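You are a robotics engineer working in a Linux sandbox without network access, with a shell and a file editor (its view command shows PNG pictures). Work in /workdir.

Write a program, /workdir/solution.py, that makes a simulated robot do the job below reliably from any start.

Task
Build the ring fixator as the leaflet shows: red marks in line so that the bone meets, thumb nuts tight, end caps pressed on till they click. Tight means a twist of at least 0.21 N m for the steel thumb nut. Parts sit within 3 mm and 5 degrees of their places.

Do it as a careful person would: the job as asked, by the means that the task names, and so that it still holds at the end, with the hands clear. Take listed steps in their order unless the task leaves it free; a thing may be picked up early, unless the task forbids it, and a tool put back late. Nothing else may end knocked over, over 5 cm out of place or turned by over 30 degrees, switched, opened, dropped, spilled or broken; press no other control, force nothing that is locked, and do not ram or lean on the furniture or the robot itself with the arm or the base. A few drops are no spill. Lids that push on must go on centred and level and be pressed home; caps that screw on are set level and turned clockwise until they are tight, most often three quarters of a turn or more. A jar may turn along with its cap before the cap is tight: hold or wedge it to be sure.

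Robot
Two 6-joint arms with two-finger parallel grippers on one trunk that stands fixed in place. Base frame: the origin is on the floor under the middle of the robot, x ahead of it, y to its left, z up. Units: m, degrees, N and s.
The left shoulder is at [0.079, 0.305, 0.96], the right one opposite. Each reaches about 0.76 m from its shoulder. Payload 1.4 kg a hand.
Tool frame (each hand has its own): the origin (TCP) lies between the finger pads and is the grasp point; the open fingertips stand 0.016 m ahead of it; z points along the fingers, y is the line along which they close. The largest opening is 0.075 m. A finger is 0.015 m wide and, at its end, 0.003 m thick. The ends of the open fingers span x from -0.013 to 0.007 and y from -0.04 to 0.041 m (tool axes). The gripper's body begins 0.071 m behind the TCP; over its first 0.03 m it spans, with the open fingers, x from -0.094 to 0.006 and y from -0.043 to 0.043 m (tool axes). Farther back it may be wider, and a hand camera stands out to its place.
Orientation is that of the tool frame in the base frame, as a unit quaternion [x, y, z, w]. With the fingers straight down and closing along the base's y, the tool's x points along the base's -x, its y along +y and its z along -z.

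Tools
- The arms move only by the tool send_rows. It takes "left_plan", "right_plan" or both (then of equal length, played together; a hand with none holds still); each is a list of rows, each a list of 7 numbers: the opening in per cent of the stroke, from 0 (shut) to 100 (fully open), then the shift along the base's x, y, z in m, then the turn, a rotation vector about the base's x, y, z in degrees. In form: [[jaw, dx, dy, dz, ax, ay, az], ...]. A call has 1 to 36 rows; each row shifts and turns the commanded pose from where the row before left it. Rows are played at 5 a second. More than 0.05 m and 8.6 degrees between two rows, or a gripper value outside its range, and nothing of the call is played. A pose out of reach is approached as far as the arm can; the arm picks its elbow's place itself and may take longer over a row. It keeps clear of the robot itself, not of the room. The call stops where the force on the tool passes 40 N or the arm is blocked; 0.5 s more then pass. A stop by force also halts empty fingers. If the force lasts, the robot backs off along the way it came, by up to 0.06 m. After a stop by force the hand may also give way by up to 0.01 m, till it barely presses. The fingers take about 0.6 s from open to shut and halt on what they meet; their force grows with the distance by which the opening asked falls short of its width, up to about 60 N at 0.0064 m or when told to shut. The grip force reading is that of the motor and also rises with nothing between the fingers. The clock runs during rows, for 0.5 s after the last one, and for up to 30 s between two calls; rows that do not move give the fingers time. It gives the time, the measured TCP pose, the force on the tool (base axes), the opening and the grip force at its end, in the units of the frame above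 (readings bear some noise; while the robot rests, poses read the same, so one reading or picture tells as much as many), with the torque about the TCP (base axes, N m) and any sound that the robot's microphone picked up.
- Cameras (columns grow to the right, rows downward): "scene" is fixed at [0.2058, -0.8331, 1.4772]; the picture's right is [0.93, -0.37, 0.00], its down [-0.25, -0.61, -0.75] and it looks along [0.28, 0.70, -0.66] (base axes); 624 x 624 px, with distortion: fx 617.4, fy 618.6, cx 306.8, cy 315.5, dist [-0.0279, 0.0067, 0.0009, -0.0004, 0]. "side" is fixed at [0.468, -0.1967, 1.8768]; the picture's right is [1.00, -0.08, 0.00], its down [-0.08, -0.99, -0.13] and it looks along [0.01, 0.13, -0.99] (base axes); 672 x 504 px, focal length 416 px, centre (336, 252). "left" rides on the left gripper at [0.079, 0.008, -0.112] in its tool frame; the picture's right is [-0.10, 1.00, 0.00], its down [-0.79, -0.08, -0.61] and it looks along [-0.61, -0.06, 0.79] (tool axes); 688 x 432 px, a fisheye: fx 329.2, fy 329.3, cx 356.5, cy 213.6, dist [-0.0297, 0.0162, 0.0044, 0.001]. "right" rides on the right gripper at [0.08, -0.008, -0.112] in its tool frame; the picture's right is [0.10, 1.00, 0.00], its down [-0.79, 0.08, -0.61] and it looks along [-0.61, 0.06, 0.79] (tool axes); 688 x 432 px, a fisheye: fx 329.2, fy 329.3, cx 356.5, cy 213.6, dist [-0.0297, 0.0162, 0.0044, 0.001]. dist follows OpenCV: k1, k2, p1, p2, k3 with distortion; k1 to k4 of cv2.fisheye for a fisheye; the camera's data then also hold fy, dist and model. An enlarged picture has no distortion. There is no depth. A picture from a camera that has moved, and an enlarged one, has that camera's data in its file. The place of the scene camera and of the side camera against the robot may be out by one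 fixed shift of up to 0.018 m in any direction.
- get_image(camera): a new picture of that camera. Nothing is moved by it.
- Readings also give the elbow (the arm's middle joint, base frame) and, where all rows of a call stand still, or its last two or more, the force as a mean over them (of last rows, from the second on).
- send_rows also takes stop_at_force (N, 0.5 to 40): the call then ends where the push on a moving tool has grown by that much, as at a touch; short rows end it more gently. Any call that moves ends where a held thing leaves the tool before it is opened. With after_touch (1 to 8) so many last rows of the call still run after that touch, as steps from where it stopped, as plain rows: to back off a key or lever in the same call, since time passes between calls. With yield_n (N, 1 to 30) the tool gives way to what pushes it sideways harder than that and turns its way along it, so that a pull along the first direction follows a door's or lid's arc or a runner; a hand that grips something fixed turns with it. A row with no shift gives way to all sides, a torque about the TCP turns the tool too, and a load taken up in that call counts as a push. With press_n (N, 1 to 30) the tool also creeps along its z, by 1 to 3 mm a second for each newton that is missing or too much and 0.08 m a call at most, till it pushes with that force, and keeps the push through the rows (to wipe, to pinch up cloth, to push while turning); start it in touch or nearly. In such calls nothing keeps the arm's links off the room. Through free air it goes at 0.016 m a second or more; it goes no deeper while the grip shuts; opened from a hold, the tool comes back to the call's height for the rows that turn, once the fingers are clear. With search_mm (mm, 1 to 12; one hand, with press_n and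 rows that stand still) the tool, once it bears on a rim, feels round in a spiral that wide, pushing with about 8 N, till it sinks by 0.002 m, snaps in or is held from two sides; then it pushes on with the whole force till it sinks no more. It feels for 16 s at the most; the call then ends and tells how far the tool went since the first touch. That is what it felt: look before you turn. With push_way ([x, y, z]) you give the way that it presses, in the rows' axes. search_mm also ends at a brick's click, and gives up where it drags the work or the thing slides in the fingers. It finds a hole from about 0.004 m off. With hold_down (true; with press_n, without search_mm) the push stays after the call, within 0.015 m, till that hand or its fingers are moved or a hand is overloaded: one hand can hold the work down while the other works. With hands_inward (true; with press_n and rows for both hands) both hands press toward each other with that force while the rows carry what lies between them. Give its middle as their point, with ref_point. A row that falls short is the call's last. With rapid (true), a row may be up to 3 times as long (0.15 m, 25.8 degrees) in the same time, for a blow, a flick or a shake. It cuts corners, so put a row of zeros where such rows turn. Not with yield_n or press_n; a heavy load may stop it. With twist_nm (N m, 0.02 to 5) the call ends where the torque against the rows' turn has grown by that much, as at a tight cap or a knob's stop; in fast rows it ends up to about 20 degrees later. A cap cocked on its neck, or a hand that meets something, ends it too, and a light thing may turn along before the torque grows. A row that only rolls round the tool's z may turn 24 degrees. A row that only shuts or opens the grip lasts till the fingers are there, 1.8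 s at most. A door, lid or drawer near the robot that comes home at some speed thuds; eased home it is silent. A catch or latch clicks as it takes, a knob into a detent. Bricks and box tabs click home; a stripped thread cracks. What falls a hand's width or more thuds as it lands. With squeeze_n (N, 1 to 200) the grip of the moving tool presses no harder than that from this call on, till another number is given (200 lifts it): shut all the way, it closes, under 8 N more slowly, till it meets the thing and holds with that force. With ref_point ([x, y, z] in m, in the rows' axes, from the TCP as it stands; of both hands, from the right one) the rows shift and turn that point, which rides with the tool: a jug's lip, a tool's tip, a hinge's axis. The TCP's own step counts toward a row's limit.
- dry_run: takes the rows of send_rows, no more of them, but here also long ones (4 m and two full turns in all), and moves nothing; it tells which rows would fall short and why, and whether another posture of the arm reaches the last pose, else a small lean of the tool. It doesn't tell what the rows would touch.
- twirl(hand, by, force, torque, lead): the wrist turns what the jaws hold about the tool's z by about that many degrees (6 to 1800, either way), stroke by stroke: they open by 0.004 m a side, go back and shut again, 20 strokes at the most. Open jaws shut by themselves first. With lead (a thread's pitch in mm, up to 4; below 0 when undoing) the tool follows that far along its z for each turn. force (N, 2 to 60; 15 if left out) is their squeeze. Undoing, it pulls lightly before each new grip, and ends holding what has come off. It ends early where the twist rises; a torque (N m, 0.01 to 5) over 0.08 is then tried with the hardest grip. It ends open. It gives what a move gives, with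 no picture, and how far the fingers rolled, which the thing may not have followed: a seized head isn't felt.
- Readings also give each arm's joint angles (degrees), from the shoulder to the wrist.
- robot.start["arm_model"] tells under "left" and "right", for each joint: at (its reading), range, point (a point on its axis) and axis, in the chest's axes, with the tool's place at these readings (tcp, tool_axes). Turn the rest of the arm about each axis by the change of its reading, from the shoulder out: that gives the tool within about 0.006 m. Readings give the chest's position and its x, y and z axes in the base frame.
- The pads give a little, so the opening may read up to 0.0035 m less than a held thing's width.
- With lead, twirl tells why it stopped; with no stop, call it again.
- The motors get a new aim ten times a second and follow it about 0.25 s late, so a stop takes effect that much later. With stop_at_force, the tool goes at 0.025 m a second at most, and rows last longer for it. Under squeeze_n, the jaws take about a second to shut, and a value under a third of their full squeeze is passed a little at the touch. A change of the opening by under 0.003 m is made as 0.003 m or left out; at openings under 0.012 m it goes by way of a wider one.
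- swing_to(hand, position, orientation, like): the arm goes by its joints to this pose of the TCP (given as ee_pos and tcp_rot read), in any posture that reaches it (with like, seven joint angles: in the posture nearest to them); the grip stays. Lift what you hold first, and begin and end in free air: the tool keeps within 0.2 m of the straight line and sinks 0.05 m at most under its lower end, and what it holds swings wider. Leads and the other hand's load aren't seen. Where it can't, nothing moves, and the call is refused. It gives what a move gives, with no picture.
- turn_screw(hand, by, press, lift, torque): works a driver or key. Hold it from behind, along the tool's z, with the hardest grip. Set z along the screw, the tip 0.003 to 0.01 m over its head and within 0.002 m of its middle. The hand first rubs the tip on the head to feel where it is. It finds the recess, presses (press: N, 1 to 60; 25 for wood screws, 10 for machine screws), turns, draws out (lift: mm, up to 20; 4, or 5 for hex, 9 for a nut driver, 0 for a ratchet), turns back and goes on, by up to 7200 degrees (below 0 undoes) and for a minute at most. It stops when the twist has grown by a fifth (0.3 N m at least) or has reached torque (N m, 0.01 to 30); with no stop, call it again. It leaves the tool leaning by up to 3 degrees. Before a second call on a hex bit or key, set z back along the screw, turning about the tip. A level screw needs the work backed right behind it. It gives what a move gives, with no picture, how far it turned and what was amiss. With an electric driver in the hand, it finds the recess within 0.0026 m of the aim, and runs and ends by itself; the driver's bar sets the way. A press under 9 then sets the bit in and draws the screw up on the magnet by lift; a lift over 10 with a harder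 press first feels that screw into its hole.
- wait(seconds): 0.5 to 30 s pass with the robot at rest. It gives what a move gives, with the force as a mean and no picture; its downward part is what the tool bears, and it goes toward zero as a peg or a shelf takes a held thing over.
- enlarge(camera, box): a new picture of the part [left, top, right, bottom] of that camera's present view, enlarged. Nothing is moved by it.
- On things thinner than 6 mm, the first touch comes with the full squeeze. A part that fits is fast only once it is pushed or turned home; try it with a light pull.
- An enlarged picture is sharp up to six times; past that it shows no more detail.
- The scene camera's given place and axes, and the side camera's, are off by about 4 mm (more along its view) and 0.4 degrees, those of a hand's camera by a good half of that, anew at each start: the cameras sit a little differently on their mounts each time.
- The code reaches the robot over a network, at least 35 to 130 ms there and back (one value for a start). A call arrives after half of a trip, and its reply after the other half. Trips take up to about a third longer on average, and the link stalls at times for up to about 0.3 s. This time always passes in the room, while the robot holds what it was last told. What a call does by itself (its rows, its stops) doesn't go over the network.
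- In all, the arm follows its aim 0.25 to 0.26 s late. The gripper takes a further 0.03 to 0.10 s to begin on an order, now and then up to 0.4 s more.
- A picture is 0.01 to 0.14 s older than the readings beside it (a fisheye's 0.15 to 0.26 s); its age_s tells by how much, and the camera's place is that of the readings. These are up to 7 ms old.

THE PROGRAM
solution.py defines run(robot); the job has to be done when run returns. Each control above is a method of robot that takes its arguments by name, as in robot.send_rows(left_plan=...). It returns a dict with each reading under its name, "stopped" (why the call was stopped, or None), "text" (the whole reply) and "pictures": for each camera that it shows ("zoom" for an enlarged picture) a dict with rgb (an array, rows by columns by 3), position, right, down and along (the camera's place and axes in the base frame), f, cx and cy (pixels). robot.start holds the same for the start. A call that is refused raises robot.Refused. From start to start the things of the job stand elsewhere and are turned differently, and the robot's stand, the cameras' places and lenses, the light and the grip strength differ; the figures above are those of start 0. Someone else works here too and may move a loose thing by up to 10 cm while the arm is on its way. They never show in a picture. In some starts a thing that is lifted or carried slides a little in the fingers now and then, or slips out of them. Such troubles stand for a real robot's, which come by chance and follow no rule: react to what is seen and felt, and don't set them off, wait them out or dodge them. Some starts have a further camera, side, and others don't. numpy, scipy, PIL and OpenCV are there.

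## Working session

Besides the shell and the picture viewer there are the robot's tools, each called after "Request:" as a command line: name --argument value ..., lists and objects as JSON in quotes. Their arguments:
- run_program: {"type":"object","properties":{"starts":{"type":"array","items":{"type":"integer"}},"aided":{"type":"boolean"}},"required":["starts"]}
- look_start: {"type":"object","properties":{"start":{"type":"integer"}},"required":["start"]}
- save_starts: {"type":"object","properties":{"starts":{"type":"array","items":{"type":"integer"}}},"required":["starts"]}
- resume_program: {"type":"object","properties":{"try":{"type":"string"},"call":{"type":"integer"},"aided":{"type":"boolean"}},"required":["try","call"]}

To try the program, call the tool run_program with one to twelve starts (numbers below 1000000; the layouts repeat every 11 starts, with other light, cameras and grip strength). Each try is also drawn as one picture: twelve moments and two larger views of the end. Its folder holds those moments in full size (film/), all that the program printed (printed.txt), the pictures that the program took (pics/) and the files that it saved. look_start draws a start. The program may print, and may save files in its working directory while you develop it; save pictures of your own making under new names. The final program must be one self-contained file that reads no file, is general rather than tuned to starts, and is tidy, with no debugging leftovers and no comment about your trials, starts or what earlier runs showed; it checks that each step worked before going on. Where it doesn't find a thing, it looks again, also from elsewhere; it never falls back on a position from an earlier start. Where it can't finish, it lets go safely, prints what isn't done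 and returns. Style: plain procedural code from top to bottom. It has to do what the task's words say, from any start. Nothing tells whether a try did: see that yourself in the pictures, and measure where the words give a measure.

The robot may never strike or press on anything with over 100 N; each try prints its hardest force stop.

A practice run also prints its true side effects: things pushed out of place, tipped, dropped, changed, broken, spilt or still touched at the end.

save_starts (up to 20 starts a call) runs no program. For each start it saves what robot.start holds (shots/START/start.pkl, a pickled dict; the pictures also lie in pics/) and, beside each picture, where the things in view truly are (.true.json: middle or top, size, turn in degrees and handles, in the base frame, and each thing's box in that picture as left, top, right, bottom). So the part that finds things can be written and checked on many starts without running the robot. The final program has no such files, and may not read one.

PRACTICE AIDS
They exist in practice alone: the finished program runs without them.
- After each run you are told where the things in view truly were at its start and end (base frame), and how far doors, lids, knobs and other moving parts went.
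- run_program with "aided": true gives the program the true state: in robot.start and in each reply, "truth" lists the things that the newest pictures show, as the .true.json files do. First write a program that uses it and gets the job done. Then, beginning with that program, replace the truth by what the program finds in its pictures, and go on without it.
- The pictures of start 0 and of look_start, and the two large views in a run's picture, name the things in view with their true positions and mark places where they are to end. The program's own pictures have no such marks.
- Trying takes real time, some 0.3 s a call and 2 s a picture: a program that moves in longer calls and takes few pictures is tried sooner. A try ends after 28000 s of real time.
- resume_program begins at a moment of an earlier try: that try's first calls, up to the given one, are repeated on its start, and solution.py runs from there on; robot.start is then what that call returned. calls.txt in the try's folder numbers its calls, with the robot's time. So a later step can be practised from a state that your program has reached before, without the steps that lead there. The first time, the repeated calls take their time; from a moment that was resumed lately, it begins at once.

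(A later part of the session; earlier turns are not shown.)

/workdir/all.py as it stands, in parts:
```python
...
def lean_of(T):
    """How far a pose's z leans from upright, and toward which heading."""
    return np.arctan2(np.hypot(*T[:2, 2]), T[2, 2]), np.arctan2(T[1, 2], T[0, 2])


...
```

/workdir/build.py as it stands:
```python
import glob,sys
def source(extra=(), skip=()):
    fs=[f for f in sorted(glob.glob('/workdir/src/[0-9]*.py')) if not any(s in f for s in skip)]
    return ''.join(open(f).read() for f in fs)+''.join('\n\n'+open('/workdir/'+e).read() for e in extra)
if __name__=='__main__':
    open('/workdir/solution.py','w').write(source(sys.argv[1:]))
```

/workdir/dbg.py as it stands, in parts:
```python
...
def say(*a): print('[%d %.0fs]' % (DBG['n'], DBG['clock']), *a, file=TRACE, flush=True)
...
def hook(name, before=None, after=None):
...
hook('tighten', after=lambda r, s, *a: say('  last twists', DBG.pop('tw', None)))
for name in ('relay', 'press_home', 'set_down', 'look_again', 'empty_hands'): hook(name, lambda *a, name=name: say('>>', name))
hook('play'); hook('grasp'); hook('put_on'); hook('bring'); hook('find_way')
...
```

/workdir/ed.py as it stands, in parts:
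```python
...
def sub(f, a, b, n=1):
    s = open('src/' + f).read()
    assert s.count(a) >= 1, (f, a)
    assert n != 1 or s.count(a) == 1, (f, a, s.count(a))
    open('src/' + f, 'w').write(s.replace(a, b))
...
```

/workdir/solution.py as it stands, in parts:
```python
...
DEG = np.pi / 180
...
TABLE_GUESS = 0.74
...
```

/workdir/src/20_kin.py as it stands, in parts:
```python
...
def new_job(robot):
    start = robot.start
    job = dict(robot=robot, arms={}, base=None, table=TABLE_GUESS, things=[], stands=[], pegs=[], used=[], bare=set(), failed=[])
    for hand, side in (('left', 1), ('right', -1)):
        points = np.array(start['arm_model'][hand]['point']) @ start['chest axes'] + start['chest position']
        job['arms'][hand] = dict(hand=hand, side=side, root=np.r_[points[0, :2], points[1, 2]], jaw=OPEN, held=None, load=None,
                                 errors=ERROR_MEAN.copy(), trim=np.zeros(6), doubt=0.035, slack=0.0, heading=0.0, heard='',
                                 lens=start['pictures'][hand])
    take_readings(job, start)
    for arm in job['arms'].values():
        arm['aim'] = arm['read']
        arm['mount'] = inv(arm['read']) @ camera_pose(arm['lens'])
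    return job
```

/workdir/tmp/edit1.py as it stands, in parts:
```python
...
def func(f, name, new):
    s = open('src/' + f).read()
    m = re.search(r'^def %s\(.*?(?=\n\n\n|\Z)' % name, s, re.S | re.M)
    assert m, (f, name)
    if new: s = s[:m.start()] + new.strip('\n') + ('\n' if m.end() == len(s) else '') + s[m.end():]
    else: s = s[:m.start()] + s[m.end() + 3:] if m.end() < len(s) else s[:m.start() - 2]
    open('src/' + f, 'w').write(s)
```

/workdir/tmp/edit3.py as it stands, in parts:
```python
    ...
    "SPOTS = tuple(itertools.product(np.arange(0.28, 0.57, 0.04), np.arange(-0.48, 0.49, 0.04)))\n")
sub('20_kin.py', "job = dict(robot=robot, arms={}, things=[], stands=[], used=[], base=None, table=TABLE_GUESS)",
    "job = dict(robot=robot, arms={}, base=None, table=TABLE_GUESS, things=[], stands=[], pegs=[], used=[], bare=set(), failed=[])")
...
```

```bash
cd /workdir && cat src/66_survey.py
```

```text
# ---------------------------------------------------------------- finding the parts

def outline_of(T, r, z0, z1):
    return apply(T, np.vstack([polar(r, np.arange(8) * np.pi / 4, z) for z in (z0, z1)]))


def free_turn(kind, spread):
    return spread if 'ring' in kind or kind == 'thumb nut' else 1e-4


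def colour_share(pic, kind, T):
    """How much of what should be a part's top and side has its colour."""
    part = PARTS[kind]
    if 'ring' in kind:
        X = polar(0.066, np.arange(36) * np.pi / 18, RING_T)
    else:
        toward = np.arctan2(*apply(inv(T), pic['pose'][:3, 3])[1::-1])
        X = polar((part['r'] + part['bore']) / 2, toward + np.linspace(-1.5, 1.5, 12), part['height'] - 0.003 * (kind == 'end cap'))
        if part['colour'] != 'pale':
            X = np.vstack([X, polar(part['r'], toward, np.linspace(0.003, part['height'] - 0.003, 12))])
    uv = project(pic, apply(T, X))
    shown = inside(pic, uv) & (sample(pic['covered'], uv) == 0)
    return (colour_names(sample(pic['soft'], uv))[part['colour']] & shown).sum() / max(shown.sum(), 6)


def in_full_view(pic, edges, T):
    return len(image_edges(pic, inv(pic['pose']) @ T, edges)[0]) / len(edges(apply(inv(T), pic['pose'][:3, 3]))[0])


def best_places(scores, floor, count):
    peaks = np.argwhere((scores == cv2.dilate(scores, np.ones((15, 15)))) & (scores > floor))
    return sorted(map(tuple, peaks), key=lambda peak: -scores[peak])[:count]


def standing_guesses(job, pic, kind, centre, half):
    """Places at which a small part of this kind may be standing; each place is given as a list of poses."""
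    part, cell = PARTS[kind], 0.0008
    top = part['height'] - 0.003 * (kind == 'end cap')
    X, view, seen = face_view(pic, upright(np.r_[centre[:2], job['table'] + TRAY_T + top]), half, cell)
    field = edge_field(view, 0.012) * cv2.erode(np.uint8(seen), np.ones((5, 5)))[..., None]
    radii = (part['r'], part['bore']) if part['bore'] else (part['r'],)
    scores = round_scores(field, colour_names(view)[part['colour']] & seen, cell, radii, (part['bore'] + 0.001, part['r'] - 0.001))
    return [[upright(X[peak] - UP * top)] for peak in best_places(scores, 0.15, 8)]


def lying_guesses(job, pic, kind, centre, half):
    """Places at which a coloured part of this kind may be lying on its side."""
    part, cell = PARTS[kind], 0.001
    X, view, seen = face_view(pic, upright(np.r_[centre[:2], job['table'] + 0.7 * TRAY_T + part['r']]), half, cell)
    colour = np.float32(colour_names(view)[part['colour'].replace('dark', 'black')] & seen)
    x, y = np.meshgrid(*[np.arange(-45, 46) * cell] * 2)
    headings, scores = np.arange(24) * np.pi / 24, []
    for a in headings:
        beyond = np.maximum(np.abs(x * np.cos(a) + y * np.sin(a)) - part['height'] / 2, np.abs(y * np.cos(a) - x * np.sin(a)) - part['r'])
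        body, rim = np.float32(beyond < -0.0005), np.float32((beyond > 0.003) & (beyond < 0.008))
        scores.append(cv2.filter2D(colour, -1, body / body.sum() - rim / rim.sum()))
    scores, guesses = np.array(scores), []
    for peak in best_places(scores.max(0), 0.45, 6):
        if kind == 'end cap':
            likely = np.arange(24) * np.pi / 12
        else:
            likely = headings[scores[:, peak[0], peak[1]].argmax()] + np.array([-5, 0, 5]) * DEG
        guesses.append([leaning(X[peak], np.pi / 2, a) @ upright(-UP * part['height'] / 2) for a in likely])
    return guesses


def tipped_ring_guesses(job, pic, kind, centre, half):
    """Places at which a ring of this kind may be lying aslant."""
    X, view, seen = face_view(pic, upright(np.r_[centre[:2], job['table'] + 0.035]), half, 0.003)
    coloured = X[colour_names(view)[PARTS[kind]['colour']] & seen]
    if len(coloured) < 300:
        return []
    planes = [leaning(np.median(coloured, axis=0), lean * DEG, a * DEG) for lean in (10, 20, 30) for a in range(0, 360, 600 // lean)]
    return [[T @ upright(-UP * RING_T)] for T in ring_guesses(pic, PARTS[kind]['colour'], planes, 0.11, (1,))[:3]]


def match(pic, kind, guesses, pixels, spread):
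    """Lays a part's model on the picture near the best of the guesses: its pose there, and the share of its edges that are met."""
    edges, standing = part_edges(kind), is_upright(guesses[0])
    starts = [T @ upright([0, 0, 0], k * TOOTH / 4) for T in guesses for k in range(4 if kind == 'thumb nut' else 1)]
    scales = 1 + np.linspace(-1, 1, 7) * min(0.06, 2 * spread / np.linalg.norm(starts[0][:3, 3] - pic['pose'][:3, 3]))
    T, _ = max((slide(pic, T, edges, int(min(pixels, 110)), scales) for T in starts), key=lambda found: found[1])
    lean = 0.1 if not standing else 0.03 if 'ring' in kind else 0.01
    halves = (8, 5, 5, 3, 2, 2) if standing else (16, 12, 8, 8, 5, 5, 3, 2, 2)
    T, share = fit([pic], T, edges, [spread] * 3 + [lean, lean, free_turn(kind, 0.05)], halves)
    return upright(T[:3, 3], yaw_of(T)) if is_upright(T) else T, share


def middle_of(kind, T):
    return apply(T, UP * (0 if 'ring' in kind else PARTS[kind]['height'] / 2))


def recognise(pic, kind, guesses):
    """The thing that the picture shows near one of these poses, or None."""
    lying = guesses[0][2, 2] < 0.5
    T, share = match(pic, kind, guesses, 12, 0.004 if lying else 0.002)
    if share < (0.58 if lying else 0.72) or colour_share(pic, kind, T) < 0.6:
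        return None
    whole = in_full_view(pic, part_edges(kind), T) > (0.6 if 'ring' in kind else 0.99 if lying else 0.9)
    if 'ring' not in kind:
        ray = middle_of(kind, T) - pic['pose'][:3, 3]
        T = shifted(T, ray * (middle_of(kind, guesses[0]) - middle_of(kind, T))[2] / ray[2])
    return dict(kind=kind, pose=T, share=share - 0.15 * lying, whole=whole, placed=False, rod=None, fast='rest' not in PARTS[kind])


def spot(job, pic, centre, half):
    """The loose parts within half of centre that this picture shows; toppled ones are looked for once something has gone wrong."""
    things, found = [], []
    if job['failed']:
        cover(pic, [outline_of(job['base'], 0.075, 0, ROD_TOP)])
    for kind, part in PARTS.items():
        if 'ring' in kind:
            top = upright(np.r_[centre[:2], job['table'] + STAND_TOP + RING_T])
            guesses = [[shifted(T, -UP * RING_T)] for T in ring_guesses(pic, part['colour'], [top], half + 0.07, (1,))]
            guesses += tipped_ring_guesses(job, pic, kind, centre, half + 0.07) if job['failed'] else []
        else:
            guesses = standing_guesses(job, pic, kind, centre, half)
            guesses += lying_guesses(job, pic, kind, centre, half) if job['failed'] and part['colour'] != 'pale' else []
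        things += [thing for poses in guesses if (thing := recognise(pic, kind, poses))]
    taken = dict(pic, covered=np.zeros_like(pic['covered']))
    for thing in sorted(things, key=lambda thing: -thing['share'] - ('ring' in thing['kind'])):
        if not sample(taken['covered'], project(pic, middle_of(thing['kind'], thing['pose'])[None])).any():
            cover(taken, blocks_of(thing['kind'], thing['pose']))
            found += [thing] * int(thing['whole'])
    return found


def bare_spots(job, pic, centre):
    """Those of the spots round which this picture shows nothing but the table's top."""
    X, view, seen = face_view(pic, upright(np.r_[centre[:2], job['table']]), 0.2, 0.002)
    steps = np.linalg.norm(cv2.morphologyEx(cv2.GaussianBlur(view, (0, 0), 1), cv2.MORPH_GRADIENT, np.ones((3, 3))), axis=2)
    usual = np.median(view[seen], axis=0) if seen.any() else np.ones(3)
    plain = seen & (steps < 0.045) & (np.linalg.norm(view / np.linalg.norm(view, axis=2)[..., None] - unit(usual), axis=2) < 0.035)
    room = 0.002 * cv2.distanceTransform(np.pad(np.uint8(plain), 1), cv2.DIST_L2, 5)[1:-1, 1:-1]
    places = X[room > 0.032][:, :2]
    return {spot for spot in SPOTS if (np.abs(places - spot).max(1) < 0.002).any()}


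def loose(job, kind):
    return [thing for thing in job['things'] if thing['kind'] == kind and not thing['placed']]


def missing(job, kind):
    return (1 if 'ring' in kind else 3) - sum(thing['kind'] == kind for thing in job['things'])


def forget(job, things):
    job['things'] = [thing for thing in job['things'] if not any(thing is other for other in things)]


def clash(a, b):
    """Whether two sightings would have their parts in each other's way."""
    A, B = (apply(t['pose'], np.linspace(0, UP * PARTS[t['kind']]['height'] * ('ring' not in t['kind']), 9)) for t in (a, b))
    return np.linalg.norm((A[:, None] - B)[..., :2], axis=2).min() < 0.7 * (PARTS[a['kind']]['r'] + PARTS[b['kind']]['r'])


def note_place(job, thing):
    """Notes where a part has been; under an upright ring there is a stand, and in an upright spacer there may be a peg."""
    T = thing['pose']
    job['used'].append(upright(middle_of(thing['kind'], T)))
    for name, word, reach in (('stands', 'ring', 0.04), ('pegs', 'spacer', 0.01)):
        if word in thing['kind'] and is_upright(T):
            job[name] = [other for other in job[name] if apart(other, T) > reach] + [T]


def remember(job, thing):
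    """Adds a loose part to those known, unless likelier ones have its place or make up the number."""
    kind, middle = thing['kind'], upright(middle_of(thing['kind'], thing['pose']))
    rivals = [other for other in job['things'] if not other['placed'] and clash(other, thing)]
    if missing(job, kind) == 0 and not any(other['kind'] == kind for other in rivals):
        rivals += sorted(loose(job, kind), key=lambda other: other['share'])[:1] or [thing]
    doubt = 0.1 * sum(apart(T, middle) < 0.035 for T in job['failed'])
    if apart(job['base'], middle) > 0.08 and thing['share'] - doubt > 0.35 and all(other['share'] < thing['share'] for other in rivals):
        forget(job, rivals)
        job['things'].append(thing)
        note_place(job, thing)


def all_known(job):
    return not any(missing(job, kind) for kind in PARTS)


def look_over(job, place, aside, steep):
    for arm in sorted(job['arms'].values(), key=lambda arm: arm['side'] * (job['base'][1, 3] - place[1])):
        if look_at(job, arm, place, bearing(arm, place) + aside * DEG * arm['side'], steep, 0.34):
            pic = photo(job, arm, outline_of(upright(place), 0.13, -0.02, 0.02), 0)
            job['bare'] |= bare_spots(job, pic, place)
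            for thing in spot(job, pic, place, 0.16):
                remember(job, thing)
            return


def survey(job, near):
    """Looks over the table, the nearest places first and then from other sides, until all parts are accounted for."""
    for aside, steep, places in SURVEY_ROUNDS:
        tiles = [np.array([x, job['base'][1, 3] + side * y, job['table'] + 0.02]) for x, y in places for side in (1, -1)]
        while tiles and not all_known(job):
            near = tiles.pop(int(np.argmin([np.hypot(*(tile - near)[:2]) for tile in tiles])))
            look_over(job, near, aside, steep)


def look_again(job, near):
    """Forgets the loose parts round that place, and looks for them there from all sides and then elsewhere."""
    forget(job, [thing for thing in job['things'] if not thing['placed'] and apart(thing['pose'], near) < 0.1])
    for i, (aside, steep) in enumerate(CLOSE_LOOKS):
        if i < 2 or not all_known(job):
            look_over(job, np.r_[near[:2, 3], job['table'] + 0.02], aside, steep)
    survey(job, near[:3, 3])
```

```bash
cd /workdir && cat src/70_handle.py
```

```text
# ---------------------------------------------------------------- picking up

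def blocks_of(kind, T):
    """A part as convex blocks, a little larger than it is."""
    part = PARTS[kind]
    if 'ring' not in kind:
        return [outline_of(T, part['r'] + 0.002, -0.001, part['height'])]
    cuts = [[polar(r, a, z) for r in (0.0485, 0.072) for z in (-0.0005, RING_T + 0.0005)] for a in np.arange(25) * np.pi / 12]
    return [apply(T, a + b) for a, b in zip(cuts, cuts[1:])] + [outline_of(T, part['width'] / 2 + 0.002, -part['hang'], part['height'])]


def picture_of(job, arm, kind, T, margin):
    part = PARTS[kind]
    return photo(job, arm, outline_of(T, part['r'] + margin, -margin, part['height'] + margin))


def locate(job, arm, thing, margin):
    """Measures a part's pose anew, if it is within margin of where it was last seen."""
    kind, T = thing['kind'], thing['pose']
    pic = picture_of(job, arm, kind, T, margin)
    T, share = match(pic, kind, [T], pic['f'] * margin / np.linalg.norm(T[:3, 3] - pic['pose'][:3, 3]), 0.005)
    if share < (0.6 if is_upright(T) else 0.5) or colour_share(pic, kind, T) < (0.5 if share < 0.85 else 0.2):
        raise Unseen('the %s is not where it was' % kind)
    thing.update(pose=T, share=1.0)


def check_hold(job, arm):
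    """Measures how the part sits in the fingers."""
    kind, held = arm['load']['kind'], arm['held']
    edges = part_edges(kind)
    pic = picture_of(job, arm, kind, tool(arm) @ held, 0.007)
    pic['covered'][:] = 0
    cover(pic, [apply(pic['tool'], b) for b in gripper_blocks(arm['opening'] - 0.003)[:-1]])
    best = None, 0.55
    for pitch in (0, -4, 4, -9, 9):
        T = pic['tool'] @ upright(GRIP_POINT) @ twist([0, 0, 0, 0, pitch * DEG, 0]) @ upright(-GRIP_POINT) @ held
        T, _ = slide(pic, T, edges, int(pic['f'] * 0.05), (0.98, 0.99, 1, 1.01, 1.02))
        T, share = fit([pic], T, edges, [0.002] * 3 + [0.03, 0.03, free_turn(kind, 0.05)], (8, 8, 5, 3, 2, 2))
        best = max(best, (T, share - 0.004 * abs(pitch)), key=lambda found: found[1])
        if share > 0.88:
            break
    if best[0] is None:
        raise Unseen('the %s does not show in the fingers' % kind)
    arm['held'] = inv(pic['tool']) @ best[0]


def grasp(job, arm, thing, heading, tilt, gape=GAPE):
    """Takes hold of a part, after a look from above it and another from between the fingers."""
    kind, part, known = thing['kind'], PARTS[thing['kind']], thing['pose']
    job['site'] = known
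    arm['jaw'] = part['width'] + gape + 0.006
    travel(job, arm, shifted(grip_on(kind, known, heading, tilt), UP * 0.04))
    locate(job, arm, thing, 0.018)
    costs = gripping_costs(job, arm, kind, thing['pose'], tilt, obstacles(job, thing))
    if np.linalg.norm(untwist(inv(known) @ thing['pose'])[:5] * [1, 1, 1, 0.05, 0.05]) > 0.007:
        if costs[np.abs(HEADINGS - heading) < (4 if is_upright(known) else 20) * DEG].min() == np.inf:
            raise Mishap('the %s has been shifted' % kind)
    arm['jaw'] = part['width'] + gape
    settle(job, arm, grip_on(kind, thing['pose'], heading, tilt), 0.001, 0.001)
    locate(job, arm, thing, 0.005)
    if np.linalg.norm(apply(tool(arm), GRIP_POINT) - grip_place(kind, thing['pose'])) > 0.0018:
        settle(job, arm, grip_on(kind, thing['pose'], heading, tilt), 0.001, 0.001)
    held = inv(tool(arm)) @ thing['pose']
    held[1, 3] -= apply(held, UP * part['grip'])[1]
    set_jaw(job, arm, 0, 1, squeeze_n=200)
    if abs(arm['opening'] + 0.0017 - part['width']) > 0.005:
        raise Mishap('the fingers did not close on the %s' % kind)
    arm.update(held=held, load=thing)


def pick_up(job, way):
    arm, thing = way['arm'], way['thing']
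    thing['pose'] = way['start']
    grasp(job, arm, thing, way['pick'], way['tilt'])
    note_place(job, thing)
    glide(job, arm, shifted(tool(arm), UP * (0.025 + PARTS[thing['kind']]['hang'])), 0.012, rest=0)


def held_at(arm, T, heading):
    """The pose T for the held part; any but a ring is spun about its own axis to give the hand that heading."""
    if 'ring' in arm['load']['kind']:
        return T
    wanted, given = polar(1, heading + np.pi / 2) @ T[:3, :3], arm['held'][1, :3]
    return T @ upright([0, 0, 0], np.arctan2(wanted[1], wanted[0]) - np.arctan2(given[1], given[0]))


def let_go(job, arm, width):
    """Eases the hand's push, opens and goes up."""
    T = tool(arm)
    glide(job, arm, T, rest=0)
    arm.update(held=None, load=None)
    set_jaw(job, arm, width, 4)
    glide(job, arm, shifted(T, UP * max(0.01, job['table'] + ROD_TOP + 0.025 - T[2, 3])), 0.015, rest=0)


# ---------------------------------------------------------------- putting on the rods

def rods_edges(job):
    """The model of what still shows of the rods."""
    tops = [max([BASE_RING_Z] + [PARTS[t['kind']]['seat'] + (RING_T if t['rod'] is None else PARTS[t['kind']]['height'])
                                for t in job['things'] if t['placed'] and t['rod'] in (None, rod)]) for rod in range(3)]
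    return combined([lambda eye, p=p, top=top: rod_edges(eye, p, top) for p, top in zip(RODS, tops) if top < ROD_TOP - 0.005], bone_of(job))


def bone_of(job):
    """Radius and top of the bone as far as it is built."""
    rings = [PARTS[t['kind']] for t in job['things'] if t['placed'] and t['rod'] is None]
    return max([(0.012, BASE_RING_Z + 0.012)] + [(part['width'] / 2, part['seat'] + part['height']) for part in rings])


def frame_edges(job):
    """The model of the fixator's top storey: the last ring, what sits on it, and the rods."""
    placed = [t for t in job['things'] if t['placed']]
    floor = max([BASE_RING_Z - RING_T] + [PARTS[t['kind']]['seat'] for t in placed if t['rod'] is None])
    models = [raised(ring_edges, UP * floor), rods_edges(job)]
    for t in placed:
        if PARTS[t['kind']]['seat'] > floor and t['kind'] != 'thumb nut':
            models.append(raised(part_edges(t['kind']), RODS[t['rod']] + UP * PARTS[t['kind']]['seat']))
    return combined(models, bone_of(job))


def sight_frame(job, pic):
    """The fixator's pose as this picture has it, or None."""
    frame, spread = frame_edges(job), [0.003] * 3 + [0.002] * 3
    starts = job['base'], slide(pic, job['base'], frame, 30, (0.99, 1, 1.01))[0]
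    T, share = max((fit([pic], T, frame, spread, (8, 5, 3, 2)) for T in starts), key=lambda found: found[1])
    T, _ = fit([pic], T, rods_edges(job), [0.0005] * 3 + [0.002] * 3, (3, 2, 2))
    return T if share > 0.5 else None


def line_up(job, way, rod):
    """Brings the held part just over the tip of its rod; gives the part's pose for when it is level with that tip."""
    arm, kind = way['arm'], way['thing']['kind']
    place = UP * ROD_TOP + (0 if rod is None else RODS[rod])
    mouth = held_at(arm, job['base'] @ upright(place), way['place'])
    on_base = inv(job['base']) @ mouth
    above = shifted(mouth, UP * 0.014) @ inv(arm['held'])
    if apart(tool(arm), above) > 0.02:
        travel(job, arm, above)
    else:
        glide(job, arm, above, rest=2)
    check_hold(job, arm)
    for _ in range(3):
        settle(job, arm, shifted(mouth, UP * 0.004) @ inv(arm['held']), 0.0008, 0.002, 3)
        pic = photo(job, arm, apply(job['base'], np.vstack([RODS + UP * z for z in (0.13, ROD_TOP)])), 20)
        cover(pic, blocks_of(kind, pic['tool'] @ arm['held']))
        seen = sight_frame(job, pic)
        mouth = mouth if seen is None else seen @ on_base
        off = inv(mouth) @ tool(arm) @ arm['held']
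        if np.hypot(*off[:2, 3]) + (rod is None) * 0.06 * abs(yaw_of(off)) < 0.0009:
            break
    return mouth


def depth_on(arm, mouth):
    """Where the held part is, seen from the rod's tip."""
    return (tool(arm) @ arm['held'])[:3, 3] - mouth[:3, 3]


def push_down(arm, mouth, d, force):
    return command(arm, shifted(mouth, d) @ inv(arm['held']), -UP * force)


def find_hole(job, arm, mouth):
    """Presses the part lightly on the tip, and circles if need be, until it sinks."""
    play(job, arm, [push_down(arm, mouth, UP * z, f) for z, f in ((0.002, 0), (0, 0), (-0.001, 0.6), (-0.001, 1.2), (-0.001, 1.8), (-0.001, 1.8))])
    for radius in (0.0012, 0.002, 0.0028, 0.0036):
        if depth_on(arm, mouth)[2] < -0.004:
            break
        play(job, arm, [push_down(arm, mouth, polar(radius, a, -0.001), 2.5) for a in np.arange(1, 13) * np.pi / 6])
    return depth_on(arm, mouth)[2] < -0.004


def slide_down(job, arm, mouth, depth):
    """Guides the part down its rod, step by step as it follows, and harder where it sticks."""
    line, stalls = depth_on(arm, mouth) * [1, 1, 0], 0
    while stalls < 3:
        z = depth_on(arm, mouth)[2]
        if z < 0.001 - depth:
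            break
        step = min(0.016, depth + z)
        play(job, arm, [push_down(arm, mouth, line + UP * (z - k * step), 0.6 + stalls) for k in (0.25, 0.5, 0.75, 1)])
        stalls = stalls + 1 if z - depth_on(arm, mouth)[2] < 0.25 * step else 0


def put_on(job, way, rod):
    """Threads the held part on its rod, takes it down as far as the hand can go, and lets go."""
    arm, kind = way['arm'], way['thing']['kind']
    part = PARTS[kind]
    for _ in range(4):
        mouth = line_up(job, way, rod)
        if find_hole(job, arm, mouth):
            slide_down(job, arm, mouth, ROD_TOP - part['seat'] - way['drop'] - part.get('rest', 0))
            if kind == 'end cap':
                way['thing']['fast'] = press_cap(job, arm, mouth)
            let_go(job, arm, part['width'] + EASE)
            return
    raise Mishap('the %s does not go on' % kind)


def height_on_rod(job, arm, kind, rod):
    """How far over its seat a part of this kind is on the rod, as the hand's camera shows it just now, or None."""
    part, edges = PARTS[kind], part_edges(kind)
    pic = photo(job, arm, outline_of(job['base'], 0.07, max(part['seat'] - 0.045, 0.02), ROD_TOP + 0.006), 10)
    seen = sight_frame(job, pic)
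    seat = (job['base'] if seen is None else seen) @ inv(job['base']) @ seat_of(job, kind, rod)
    if rod is not None:
        pic = picture_of(job, arm, kind, seat, 0.012) if part['height'] < 0.02 else pic
    turns_of = [upright([0, 0, 0], k * TOOTH / 4) for k in range(4 if kind == 'thumb nut' else 1)]
    starts = [shifted(seat, UP * z) @ turn for z in np.arange(0, ROD_TOP - part['seat'], 0.001) for turn in turns_of]
    start = max(starts, key=lambda T: agreement(pic, T, edges))
    T, share = fit([pic], start, edges, [0.0004, 0.0004, 0.002, 0.005, 0.005, free_turn(kind, 0.03)], (5, 3, 2, 2))
    return T[2, 3] - seat[2, 3] if share > 0.55 and colour_share(pic, kind, T) > 0.5 else None


def inspect(job, arm, kind, rod, heading):
    """Looks, from several sides if need be, how far over its seat the part is on the rod; None if it is not there."""
    target, heights = apply(seat_of(job, kind, rod), UP * PARTS[kind]['height'] / 2), []
    for aside, steep in ((0, 32), (35, 40), (-35, 40), (70, 30), (-70, 30)):
        if look_at(job, arm, target, heading + aside * DEG, steep, 0.24):
            z = height_on_rod(job, arm, kind, rod)
            heights += [] if z is None else [z]
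            if heights and (heights[-1] < PARTS[kind].get('rest', 0) + 0.002 or len(heights) > 1):
                break
    return min(heights, default=None)


# ---------------------------------------------------------------- end caps and thumb nuts

def press_cap(job, arm, mouth):
    """Presses the held cap down, harder and harder, until it clicks."""
    force, arm['heard'] = 2, ''
    while force < 32 and not any(sound in arm['heard'] for sound in ('snap', 'click')):
        z = depth_on(arm, mouth)[2]
        play(job, arm, [push_down(arm, mouth, UP * z, force + more) for more in (1.5, 3, 3)])
        force += 3
    z = depth_on(arm, mouth)[2]
    play(job, arm, [push_down(arm, mouth, UP * z, f) for f in np.linspace(force, 0, 8)])
    return any(sound in arm['heard'] for sound in ('snap', 'click'))


def widest_swing(job, nut, rod):
    """The arm, its tilt and the first and last heading for the longest stroke round this nut."""
    p, points, best = apply(seat_of(job, 'thumb nut', rod), UP * NUT_GRIP), obstacles(job, nut), (0,)
    for arm, tilt in itertools.product(job['arms'].values(), TILTS):
        free = (lowest_grip(job, p, tilt, PARTS['thumb nut']['width'] + GAPE, points) <= p[2]) & (reach(arm, p, tilt, 0.045) > 9 * DEG)
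        ends = np.flatnonzero(np.diff(np.r_[0, free & (np.abs(HEADINGS) < 125 * DEG), 0])).reshape(-1, 2)
        for i, j in ends:
            worth = HEADINGS[j - 1] - HEADINGS[i] - 0.5 * abs(tilt - 35 * DEG)
            if worth > best[0]:
                best = worth, arm, tilt, HEADINGS[j - 1] - 2 * DEG, HEADINGS[i] + 2 * DEG
    if best[0] < 20 * DEG:
        raise Unfinished('there is no room to turn the thumb nut')
    return best[1:]


def swing(job, arm, p, tilt, first, last, push=0.0, rest=0):
    """Turns the hand about the upright line through p, from one heading to the other."""
    headings = np.linspace(first, last, int(abs(last - first) / (8 * DEG)) + 2)[1:].tolist() + [last] * rest
    play(job, arm, [command(arm, grip_pose(p, heading, tilt), -UP * push) for heading in headings])


def tighten(job, nut, rod):
    """Screws the nut down stroke by stroke, and goes on in small steps once it bears, until the twist is high enough."""
    part = PARTS['thumb nut']
    arm, tilt, first, last = widest_swing(job, nut, rod)
    arm['jaw'] = part['width'] + GAPE
    travel(job, arm, grip_pose(apply(nut['pose'], UP * (NUT_GRIP + 0.035)), first, tilt))
    peaks = [0]
    for _ in range(int(9 * 2 * np.pi / (first - last)) + 3):
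        if len(peaks) % 3 == 1:
            settle(job, arm, grip_pose(apply(nut['pose'], UP * NUT_GRIP), first, tilt), 0.001, 0.001, 2)
            locate(job, arm, nut, 0.006)
            swing(job, arm, apply(nut['pose'], UP * NUT_GRIP), tilt, first, first)
        p, heading, twists = apply(nut['pose'], UP * NUT_GRIP), first, []
        set_jaw(job, arm, 0, 1, squeeze_n=50)
        if abs(arm['opening'] + 0.0015 - part['width']) > 0.004:
            raise Mishap('the fingers did not close on the thumb nut')
        while heading > last + DEG and (len(twists) < 3 or np.mean(twists[-3:]) < AIM_NM):
            bears = max(twists + peaks[-1:]) > SEATED_NM
            step = 4 * DEG if bears else (first - last) / np.ceil((first - last) / (45 * DEG))
            swing(job, arm, p, tilt, heading, max(heading - step, last), 1.5, 3 * bears)
            heading = max(heading - step, last)
            twists.append(arm['torque'][2])
        peaks.append(np.convolve([0, 0] + twists, np.ones(3) / 3).max())
        if peaks[-1] >= AIM_NM or min(peaks[-2:]) >= TIGHT_NM:
            nut['fast'] = True
            let_go(job, arm, part['width'] + GAPE)
            return
        set_jaw(job, arm, part['width'] + GAPE, 3)
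        swing(job, arm, p, tilt, heading, first, rest=1)
    raise Mishap('the thumb nut does not get tight')
```

```bash
cd /workdir && cat src/80_main.py; cat e18.py; cat t47.py; cat ed.py
```

```text
# ---------------------------------------------------------------- setting parts aside

def free_spots(job, near):
    """The bare spots that are well clear of the fixator, the stands and wherever parts have been; the nearest first."""
    taken = [(job['base'], 0.14)] + [(T, 0.12) for T in job['stands']] + [(T, 0.055) for T in job['used']]
    spots = [upright([x, y, job['table']]) for x, y in sorted(job['bare'])]
    return sorted((spot for spot in spots if all(apart(spot, T) > r for T, r in taken)), key=lambda spot: apart(spot, near))[:30]


def standing_places(job, thing):
    """Where a part may be stood: a ring on an empty stand, any other on the table."""
    if 'ring' not in thing['kind']:
        return free_spots(job, thing['pose'])
    rings = [other['pose'] for other in job['things'] if 'ring' in other['kind'] and other is not thing and not other['placed']]
    empty = [T for T in job['stands'] if all(apart(T, ring) > 0.14 for ring in rings)]
    return [T @ upright([0, 0, 0], a * DEG) for T in empty for a in (0, -30, 30, -60, 60, -90, 90, 180)]


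def lying_places(job, thing):
    """Where a part may be laid so that it is easy to take it from there and to stand it up, and what that will cost."""
    kind, part, points, places = thing['kind'], PARTS[thing['kind']], obstacles(job, thing), []
    for spot, a in itertools.product(free_spots(job, thing['pose']), np.arange(12) * np.pi / 6):
        T = leaning(spot[:3, 3] + UP * part['r'], np.pi / 2, a) @ upright(-UP * part['height'] / 2)
        places.append((T, min(gripping_costs(job, arm, kind, T, 55 * DEG, points).min() for arm in job['arms'].values())))
    return sorted(places, key=lambda place: place[1])[:12]


def set_down(job, arm, goal, heading):
    """Puts the held part down at goal."""
    thing, T = arm['load'], held_at(arm, goal, heading)
    job['site'] = T
    travel(job, arm, shifted(T, UP * (0.02 + PARTS[thing['kind']]['hang'])) @ inv(arm['held']))
    with contextlib.suppress(Unseen):
        check_hold(job, arm)
    settle(job, arm, shifted(T, UP * 0.004) @ inv(arm['held']), 0.001, 0.002, 2)
    play(job, arm, [push_down(arm, T, UP * z, f) for z, f in ((0.002, 0), (0, 0), (0, 0.5), (-0.001, 1), (-0.001, 1), (-0.001, 1))])
    thing['pose'] = pose(T[:3, :3], (tool(arm) @ arm['held'])[:3, 3])
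    job['used'].append(thing['pose'])
    let_go(job, arm, PARTS[thing['kind']]['width'] + GAPE)


def put_aside(job, arm):
    """Stands the held part on a free spot; a ring, or a part that cannot be stood as it is held, goes back to where it was."""
    thing = arm['load']
    tilt, points = np.arctan2(-arm['held'][0, 2], -arm['held'][2, 2]), obstacles(job, thing)
    for T in ([] if 'ring' in thing['kind'] else free_spots(job, thing['pose'])) + [thing['pose']]:
        costs = gripping_costs(job, arm, thing['kind'], T, tilt, points)
        if costs.min() < 10:
            break
    set_down(job, arm, T, HEADINGS[costs.argmin()])


def way_to_stand(job, things, rod):
    """The easiest way to stand one of these things where a hand can take it on to its place, or None."""
    others = dict(job, things=[thing for thing in job['things'] if thing is not things[0]])
    ways = [(T, way_to_rod(others, [dict(things[0], pose=T)], rod)) for T in standing_places(job, things[0])]
    return way_to_spot(job, things, [(T, way['cost']) for T, way in ways if way is not None])


def way_to_clear(job, things):
    """A way to get a toppled one of these things into the open, or else to get a neighbour out of the way, or None."""
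    def gap(other):
        return min(apart(other['pose'], thing['pose']) for thing in things)

    others = [thing for thing in job['things'] if not thing['placed'] and 'ring' not in thing['kind'] and gap(thing) < 0.14]
    for thing in sorted(others, key=gap):
        if not is_upright(thing['pose']):
            way = way_to_spot(job, [thing], lying_places(job, thing))
        else:
            way = gap(thing) > 0 and way_to_spot(job, [thing], [(T, 0) for T in standing_places(job, thing)], TILTS)
        if way:
            return way
    return None


def empty_hands(job):
    """Leaves a held part on its rod if it is there, else puts it aside; opens hands that are shut."""
    for arm, _ in itertools.product(job['arms'].values(), range(3)):
        try:
            if arm['load'] is not None:
                T = tool(arm) @ arm['held']
                if apart(T, job['base']) > 0.07 or T[2, 3] > job['table'] + ROD_TOP - 0.004:
                    put_aside(job, arm)
            if arm['jaw'] == 0:
                let_go(job, arm, arm['opening'] + GAPE)
        except Mishap as mishap:
            print('While freeing the hands, %s.' % mishap)


# ---------------------------------------------------------------- the job

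def find_way(job, kind, rod):
    """A way to bring a part of this kind to its place; where there is no easy one, parts are first moved about on the table."""
    if not loose(job, kind):
        survey(job, job['base'][:3, 3])
    for _ in range(8 if loose(job, kind) else 0):
        way = way_to_rod(job, loose(job, kind), rod)
        if way is not None and (way['cost'] <= EASY or rod is None):
            return way
        move = way_to_stand(job, loose(job, kind), rod)
        if way is not None and (move is None or move['cost'] > min(way['cost'], 1.5 * EASY)):
            return way
        move = move or way_to_clear(job, loose(job, kind))
        if move is None:
            break
        pick_up(job, move)
        set_down(job, move['arm'], move['goal'], move['place'])
    raise Unfinished('no %s is to be found that can be brought to its place' % kind)


def recover(job, mishap):
    """Notes what has failed, and frees the hands; gives the place of the hand at the time."""
    print('Trying again: %s.' % mishap)
    job['failed'].append(tool(job['busy']))
    empty_hands(job)
    return job['failed'][-1]


def bring(job, kind, rod):
    """Gets a part of this kind on the rod; gives the way it came and how far over its seat it is."""
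    for _ in range(8):
        way, hand = None, job['base']
        try:
            way = find_way(job, kind, rod)
            pick_up(job, way)
            put_on(job, way, rod)
        except Mishap as mishap:
            hand = recover(job, mishap)
        z = inspect(job, way['arm'], kind, rod, way['place']) if way is not None and apart(hand, job['base']) < 0.12 else None
        if z is not None:
            return way, z
        look_again(job, job['site'])
    raise Unfinished('no %s could be put on' % kind)


def press_home(job, thing, rod):
    """Takes hold of a part that is on its rod but not home, and pushes it down."""
    part, points, best = PARTS[thing['kind']], obstacles(job, thing), (np.inf,)
    for arm, tilt in itertools.product(job['arms'].values(), TILTS):
        costs, drops = placing_costs(job, arm, thing['kind'], rod, tilt, points)
        costs = costs + 0.15 * abs(tilt / DEG - 35) + 1000 * drops
        if costs.min() < best[0]:
            best = costs.min(), arm, tilt, HEADINGS[costs.argmin()], drops[costs.argmin()]
    if best[0] == np.inf:
        raise Unfinished('the %s is stuck out of reach' % thing['kind'])
    _, arm, tilt, heading, drop = best
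    grasp(job, arm, thing, heading, tilt, EASE + 0.002)
    mouth = upright(np.r_[thing['pose'][:2, 3], job['table'] + ROD_TOP], yaw_of(thing['pose']))
    slide_down(job, arm, mouth, ROD_TOP - part['seat'] - drop - part.get('rest', 0))
    if thing['kind'] == 'end cap':
        thing['fast'] = press_cap(job, arm, mouth)
    let_go(job, arm, part['width'] + EASE)


def install(job, kind, rod):
    """Brings a part to its seat, makes it fast if it is a nut or cap, and sees that it is so."""
    way, z = bring(job, kind, rod)
    thing = way['thing']
    for _ in range(5):
        if z is None:
            break
        if z < 0.002 and thing['fast']:
            thing.update(placed=True, rod=rod, pose=seat_of(job, kind, rod))
            return
        thing['pose'] = shifted(seat_of(job, kind, rod), UP * z)
        try:
            if kind == 'thumb nut' and z < PARTS[kind]['rest'] + 0.003:
                tighten(job, thing, rod)
            else:
                press_home(job, thing, rod)
        except Mishap as mishap:
            recover(job, mishap)
        z = inspect(job, way['arm'], kind, rod, way['place'])
    raise Unfinished('the %s does not go home' % kind)


def build(job, steps):
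    for arm in job['arms'].values():
        calibrate(job, arm)
    survey(job, tool(job['arms']['right'])[:3, 3])
    while steps:
        install(job, *steps[0])
        steps.pop(0)


def run(robot):
    job = new_job(robot)
    steps = [(kind, rod) for kind in PARTS for rod in ([None] if 'ring' in kind else range(3))]
    try:
        build(job, steps)
        print('The fixator is built.')
    except (Unfinished, Mishap, robot.Refused) as trouble:
        print('Stopped: %s. Not done: %s.' % (trouble, ', '.join(kind for kind, _ in steps)))
        empty_hands(job)
    for arm in job['arms'].values():
        try:
            park(job, arm)
        except Mishap as mishap:
            print('While clearing the hands, %s.' % mishap)
def main(robot):
    job = new_job(robot); rng = np.random.default_rng(int(abs(robot.start['left_ee_pos'][0]) * 1e4))
    for arm in job['arms'].values(): calibrate(job, arm)
    survey(job, tool(job['arms']['right'])[:3, 3])
    checkpoint(job, 'begin')
    order = ['short spacer', 'long spacer', 'thumb nut', 'end cap', 'collar'] * 2 + ['blue ring', 'gold ring']
    for kind in order:
        try:
            names = {'short spacer': 'short spacer', 'long spacer': 'long spacer', 'blue fixator ring': 'blue ring', 'gold fixator ring': 'gold ring', 'steel collar': 'collar', 'steel thumb nut': 'thumb nut', 'end cap': 'end cap'}
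            ways = []
            for thing in loose(job, kind):
                if thing.get('dropped'): continue
                points = obstacles(job, thing)
                for arm in job['arms'].values():
                    c = picking_costs(job, arm, thing, 35 * DEG, points)
                    listed = any(names.get(t['name']) == kind and np.hypot(*(np.array(t['centre'][:2]) - thing['pose'][:2, 3])) < 0.012 for t in SEEN.values())
                    ways.append((c.min() + 30 * (not listed) + rng.random() * 3, len(ways), dict(arm=arm, thing=thing, tilt=35 * DEG, pick=HEADINGS[c.argmin()])))
            if not ways or min(ways)[0] > 100: continue
            way = min(ways)[2]; arm = way['arm']; thing = way['thing']; thing['dropped'] = True
            pick_up(job, way)
            k = rng.integers(1, 6); v = polar(0.02, rng.random() * 6.28)
            rows = [[0 if i < k else 100, 0, 0, 0.03, 0, 0, 0] if i < 5 else [0 if i < k else 100, v[0], v[1], 0, 0, 0, 0] for i in range(7)]
            arm.update(held=None, load=None, jaw=OPEN)
            r = take_readings(job, job['robot'].send_rows(**{arm['hand'] + '_plan': rows})); arm['aim'] = arm['read']
            r = job['robot'].wait(seconds=2)
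            p = thing['pose'][:3, 3]
            say('DROPPED', kind, 'row', k, 'from', p)
            checkpoint(job, 'dropped_%d' % DBG['n'])
            near = np.r_[p[:2], job['table'] + 0.02]
            for aside, steep in ((0, 62), (40 * arm['side'], 50)):
                if look_at(job, arm, near, bearing(arm, near) + aside * DEG, steep, 0.34):
                    pic = photo(job, arm, outline_of(upright(near), 0.13, -0.02, 0.02), 0)
                    keep(pic, '%04d_drop' % DBG['n'], job, centre=near, truth=DBG['truth'], kind=kind)
        except Mishap as m:
            say('mishap', m); empty_hands(job)
    for arm in job['arms'].values(): park(job, arm)
SEEN = {}
_spot = spot
def spot(job, pic, c, h):
    for t in DBG.get('truth', []): SEEN[t['name'], tuple(t['centre'])] = t
    return _spot(job, pic, c, h)
from d import *
import sys
def scenario(s,calls,kind,rod):
    run='runs/027_start%d'%s; n,job=load(run+'/ck_begin.pkl'); job.update(bare=set(),pegs=[],failed=[],used=[])
    for t in job['things']: note_place(job,t)
    for f in sorted(glob.glob(run+'/p_*_spot.pkl')):
        pic,_,ex=lp(f); job['bare']|=bare_spots(job,pic,ex['centre'])
    for t in job['things']:
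        if list(PARTS).index(t['kind'])<list(PARTS).index(kind):
            t['rod']=None if 'ring' in t['kind'] else sum(o['kind']==t['kind'] and o['placed'] for o in job['things']); t['placed']=True; t['pose']=seat_of(job,t['kind'],t['rod'])
    job['failed']=[np.eye(4)]; first=True
    for c in calls:
        pic,_,ex=lp(run+'/p_%04d_drop.pkl'%c)
        if first: forget(job,[t for t in job['things'] if not t['placed'] and apart(t['pose'],upright(ex['centre']))<0.1]); first=False
        for t in spot(job,pic,ex['centre'],0.16):
            if list(PARTS).index(t['kind'])>=list(PARTS).index(kind): remember(job,t)
    return job
def show(w): return 'None' if not w else '%s %s lean %.0f tilt %.0f pick %.0f place %.0f drop %.0f cost %.1f goal %s lean %.0f'%(w['thing']['kind'],w['arm']['hand'],lean_of(w['start'])[0]/DEG,w['tilt']/DEG,w['pick']/DEG,w['place']/DEG,w['drop']*1000,w['cost'],w['goal'][:3,3].round(2),lean_of(w['goal'])[0]/DEG)
CASES=[(44,(152,154),'short spacer'),(44,(198,200),'end cap'),(46,(75,77),'short spacer'),(47,(78,80),'short spacer'),(47,(224,226),'blue ring'),(48,(92,94),'long spacer'),(48,(138,140),'short spacer'),(48,(153,155),'long spacer'),(48,(217,219),'gold ring'),(52,(74,76),'short spacer'),(52,(173,175),'long spacer'),(54,(93,95),'long spacer'),(54,(164,166),'long spacer')]
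for s,calls,kind in CASES:
    job=scenario(s,calls,kind,0)
    for rod in ([None] if 'ring' in kind else [2]):
      for keep_others in (False,):
        down=[t for t in loose(job,kind) if not is_upright(t['pose'])][:1]
        forget(job,[t for t in loose(job,kind) if is_upright(t['pose'])])
        print(s,calls,kind,'known',len(down), [ (middle_of(kind,t['pose']).round(3),np.round(np.array(lean_of(t['pose']))/DEG)) for t in down])
        for it in range(5 if down else 0):
            t0=time.time(); way=way_to_rod(job,down,rod)
            if way is not None and (way['cost']<=EASY or rod is None): print('   rod:',show(way),'%.1fs'%(time.time()-t0)); break
            move=way_to_stand(job,down,rod)
            if way is not None and (move is None or move['cost']>min(way['cost'],1.5*EASY)): print('   rod(hard):',show(way)); break
            move=move or way_to_clear(job,down); print('   move:',show(move),'%.1fs'%(time.time()-t0))
            if not move: break
            move['thing']['pose']=move['goal']; job['used'].append(move['goal'])
import re
def sub(f, a, b, n=1):
    s = open('src/' + f).read()
    assert s.count(a) >= 1, (f, a)
    assert n != 1 or s.count(a) == 1, (f, a, s.count(a))
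    open('src/' + f, 'w').write(s.replace(a, b))
def func(f, name, new):
    s = open('src/' + f).read()
    m = re.search(r'^def %s\(.*?(?=\n\n\n|\Z)' % name, s, re.S | re.M)
    assert m, (f, name)
    if new: s = s[:m.start()] + new.strip('\n') + ('\n' if m.end() == len(s) else '') + s[m.end():]
    else: s = s[:m.start()] + s[m.end() + 3:] if m.end() < len(s) else s[:m.start() - 2]
    open('src/' + f, 'w').write(s)
```

```bash
cd /workdir && python3 - <<'E'
s=open('dbg.py').read()
s=s.replace("for name in ('relay', 'press_home', 'set_down', 'look_again', 'empty_hands'): hook(name, lambda *a, name=name: say('>>', name))",
"""for name in ('press_home', 'set_down', 'put_aside', 'look_again', 'empty_hands', 'recover'): hook(name, lambda *a, name=name: say('>>', name))
def way_text(w): return 'None' if not w else '%s %s lean %.0f tilt %.0f pick %.0f place %.0f drop %.0f cost %.1f goal %s lean %.0f' % (w['thing']['kind'], w['arm']['hand'], lean_of(w['start'])[0] / DEG, w['tilt'] / DEG, w['pick'] / DEG, w['place'] / DEG, w['drop'] * 1000, w['cost'], w['goal'][:3, 3].round(3), lean_of(w['goal'])[0] / DEG)
for name in ('way_to_stand', 'way_to_clear'): hook(name, None, lambda r, s, *a, name=name: say('>>', name, way_text(r)))""")
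open('dbg.py','w').write(s)
E
cat > lint.py <<'E'
import ast,sys,builtins,symtable
src=open(sys.argv[1] if len(sys.argv)>1 else 'solution.py').read()
top=symtable.symtable(src,'s','exec'); G={s.get_name() for s in top.get_symbols() if s.is_assigned() or s.is_imported() or s.is_namespace()}
used=set()
def walk(t):
    for s in t.get_symbols():
        if s.is_referenced() and (s.is_global() or t is top):
            used.add(s.get_name())
            if s.get_name() not in G and not hasattr(builtins,s.get_name()): print('undefined',s.get_name(),'in',t.get_name())
        if t is not top and s.is_local() and not s.is_referenced() and s.get_name() not in ('_','.0') and t.get_type()=='function':
            def freein(c): return any(x.get_name()==s.get_name() and x.is_free() for x in c.get_symbols())
            if not any(freein(c) for c in t.get_children()): print('unused local',s.get_name(),'in',t.get_name())
    for c in t.get_children(): walk(c)
walk(top); print('unused globals',sorted(G-used))
tree=ast.parse(src); F={n.name:n for n in tree.body if isinstance(n,ast.FunctionDef)}
for n in ast.walk(tree):
    if isinstance(n,ast.Call) and isinstance(n.func,ast.Name) and n.func.id in F and not any(isinstance(a,ast.Starred) for a in n.args):
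        f=F[n.func.id].args; lo=len(f.args)-len(f.defaults); k=len(n.args)+len([x for x in n.keywords if x.arg in [a.arg for a in f.args]])
        if k<lo or (len(n.args)>len(f.args) and not f.vararg): print('arity',n.func.id,n.lineno)
print('longest line',max(len(l) for l in src.split('\n')),'lines',src.count('\n'))
E
python3 build.py && python3 lint.py && ls runs | tail -15 && df -h /workdir | tail -1 && du -sh runs
```

```text
unused local border in sample
unused local side in gripper_blocks
unused local wide in gripper_blocks
unused local z in gripper_blocks
unused local thick in gripper_blocks
unused local job in prepare
unused local step in paced
unused local aside in approach
unused local goal in approach
unused local z in disc
unused local but in obstacles
unused local z0 in flanks
unused local z1 in flanks
unused local n in flanks
unused local corners in base_edges
unused local toward in nut_edges
unused local aside in nut_edges
unused local r in outline_of
unused local X in standing_guesses
unused local X in lying_guesses
unused local places in bare_spots
unused local kind in loose
unused local things in forget
unused local reach in note_place
unused local a in blocks_of
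unused local rod in rods_edges
unused local radius in find_hole
unused local line in slide_down
unused local turns_of in height_on_rod
unused local z in press_cap
unused local p in swing
unused local tilt in swing
unused local push in swing
unused local rings in standing_places
unused local rod in way_to_stand
unused local others in way_to_stand
unused globals ['run']
longest line 147 lines 1722
025_start24
025_start26
025_start28
025_start32
026_start33
026_start34
026_start40
027_start44
027_start46
027_start47
027_start48
027_start49
027_start50
027_start52
027_start54
/dev/vda        252G  5.5G   76G   7% /
4.0G	runs
```

```bash
cd /workdir && python3 - <<'E'
from ed import *
sub('20_kin.py',"job = dict(robot=robot, arms={}, base=None, table=TABLE_GUESS, things=[], stands=[], pegs=[], used=[], bare=set(), failed=[])",
"job = dict(robot=robot, arms={}, busy=None, base=None, table=TABLE_GUESS, things=[], stands=[], pegs=[], used=[], bare=set(),\n               site=None, failed=[])")
E
python3 build.py dbg.py && python3 -c "import ast;ast.parse(open('solution.py').read())"
```

```text
(no output)
```

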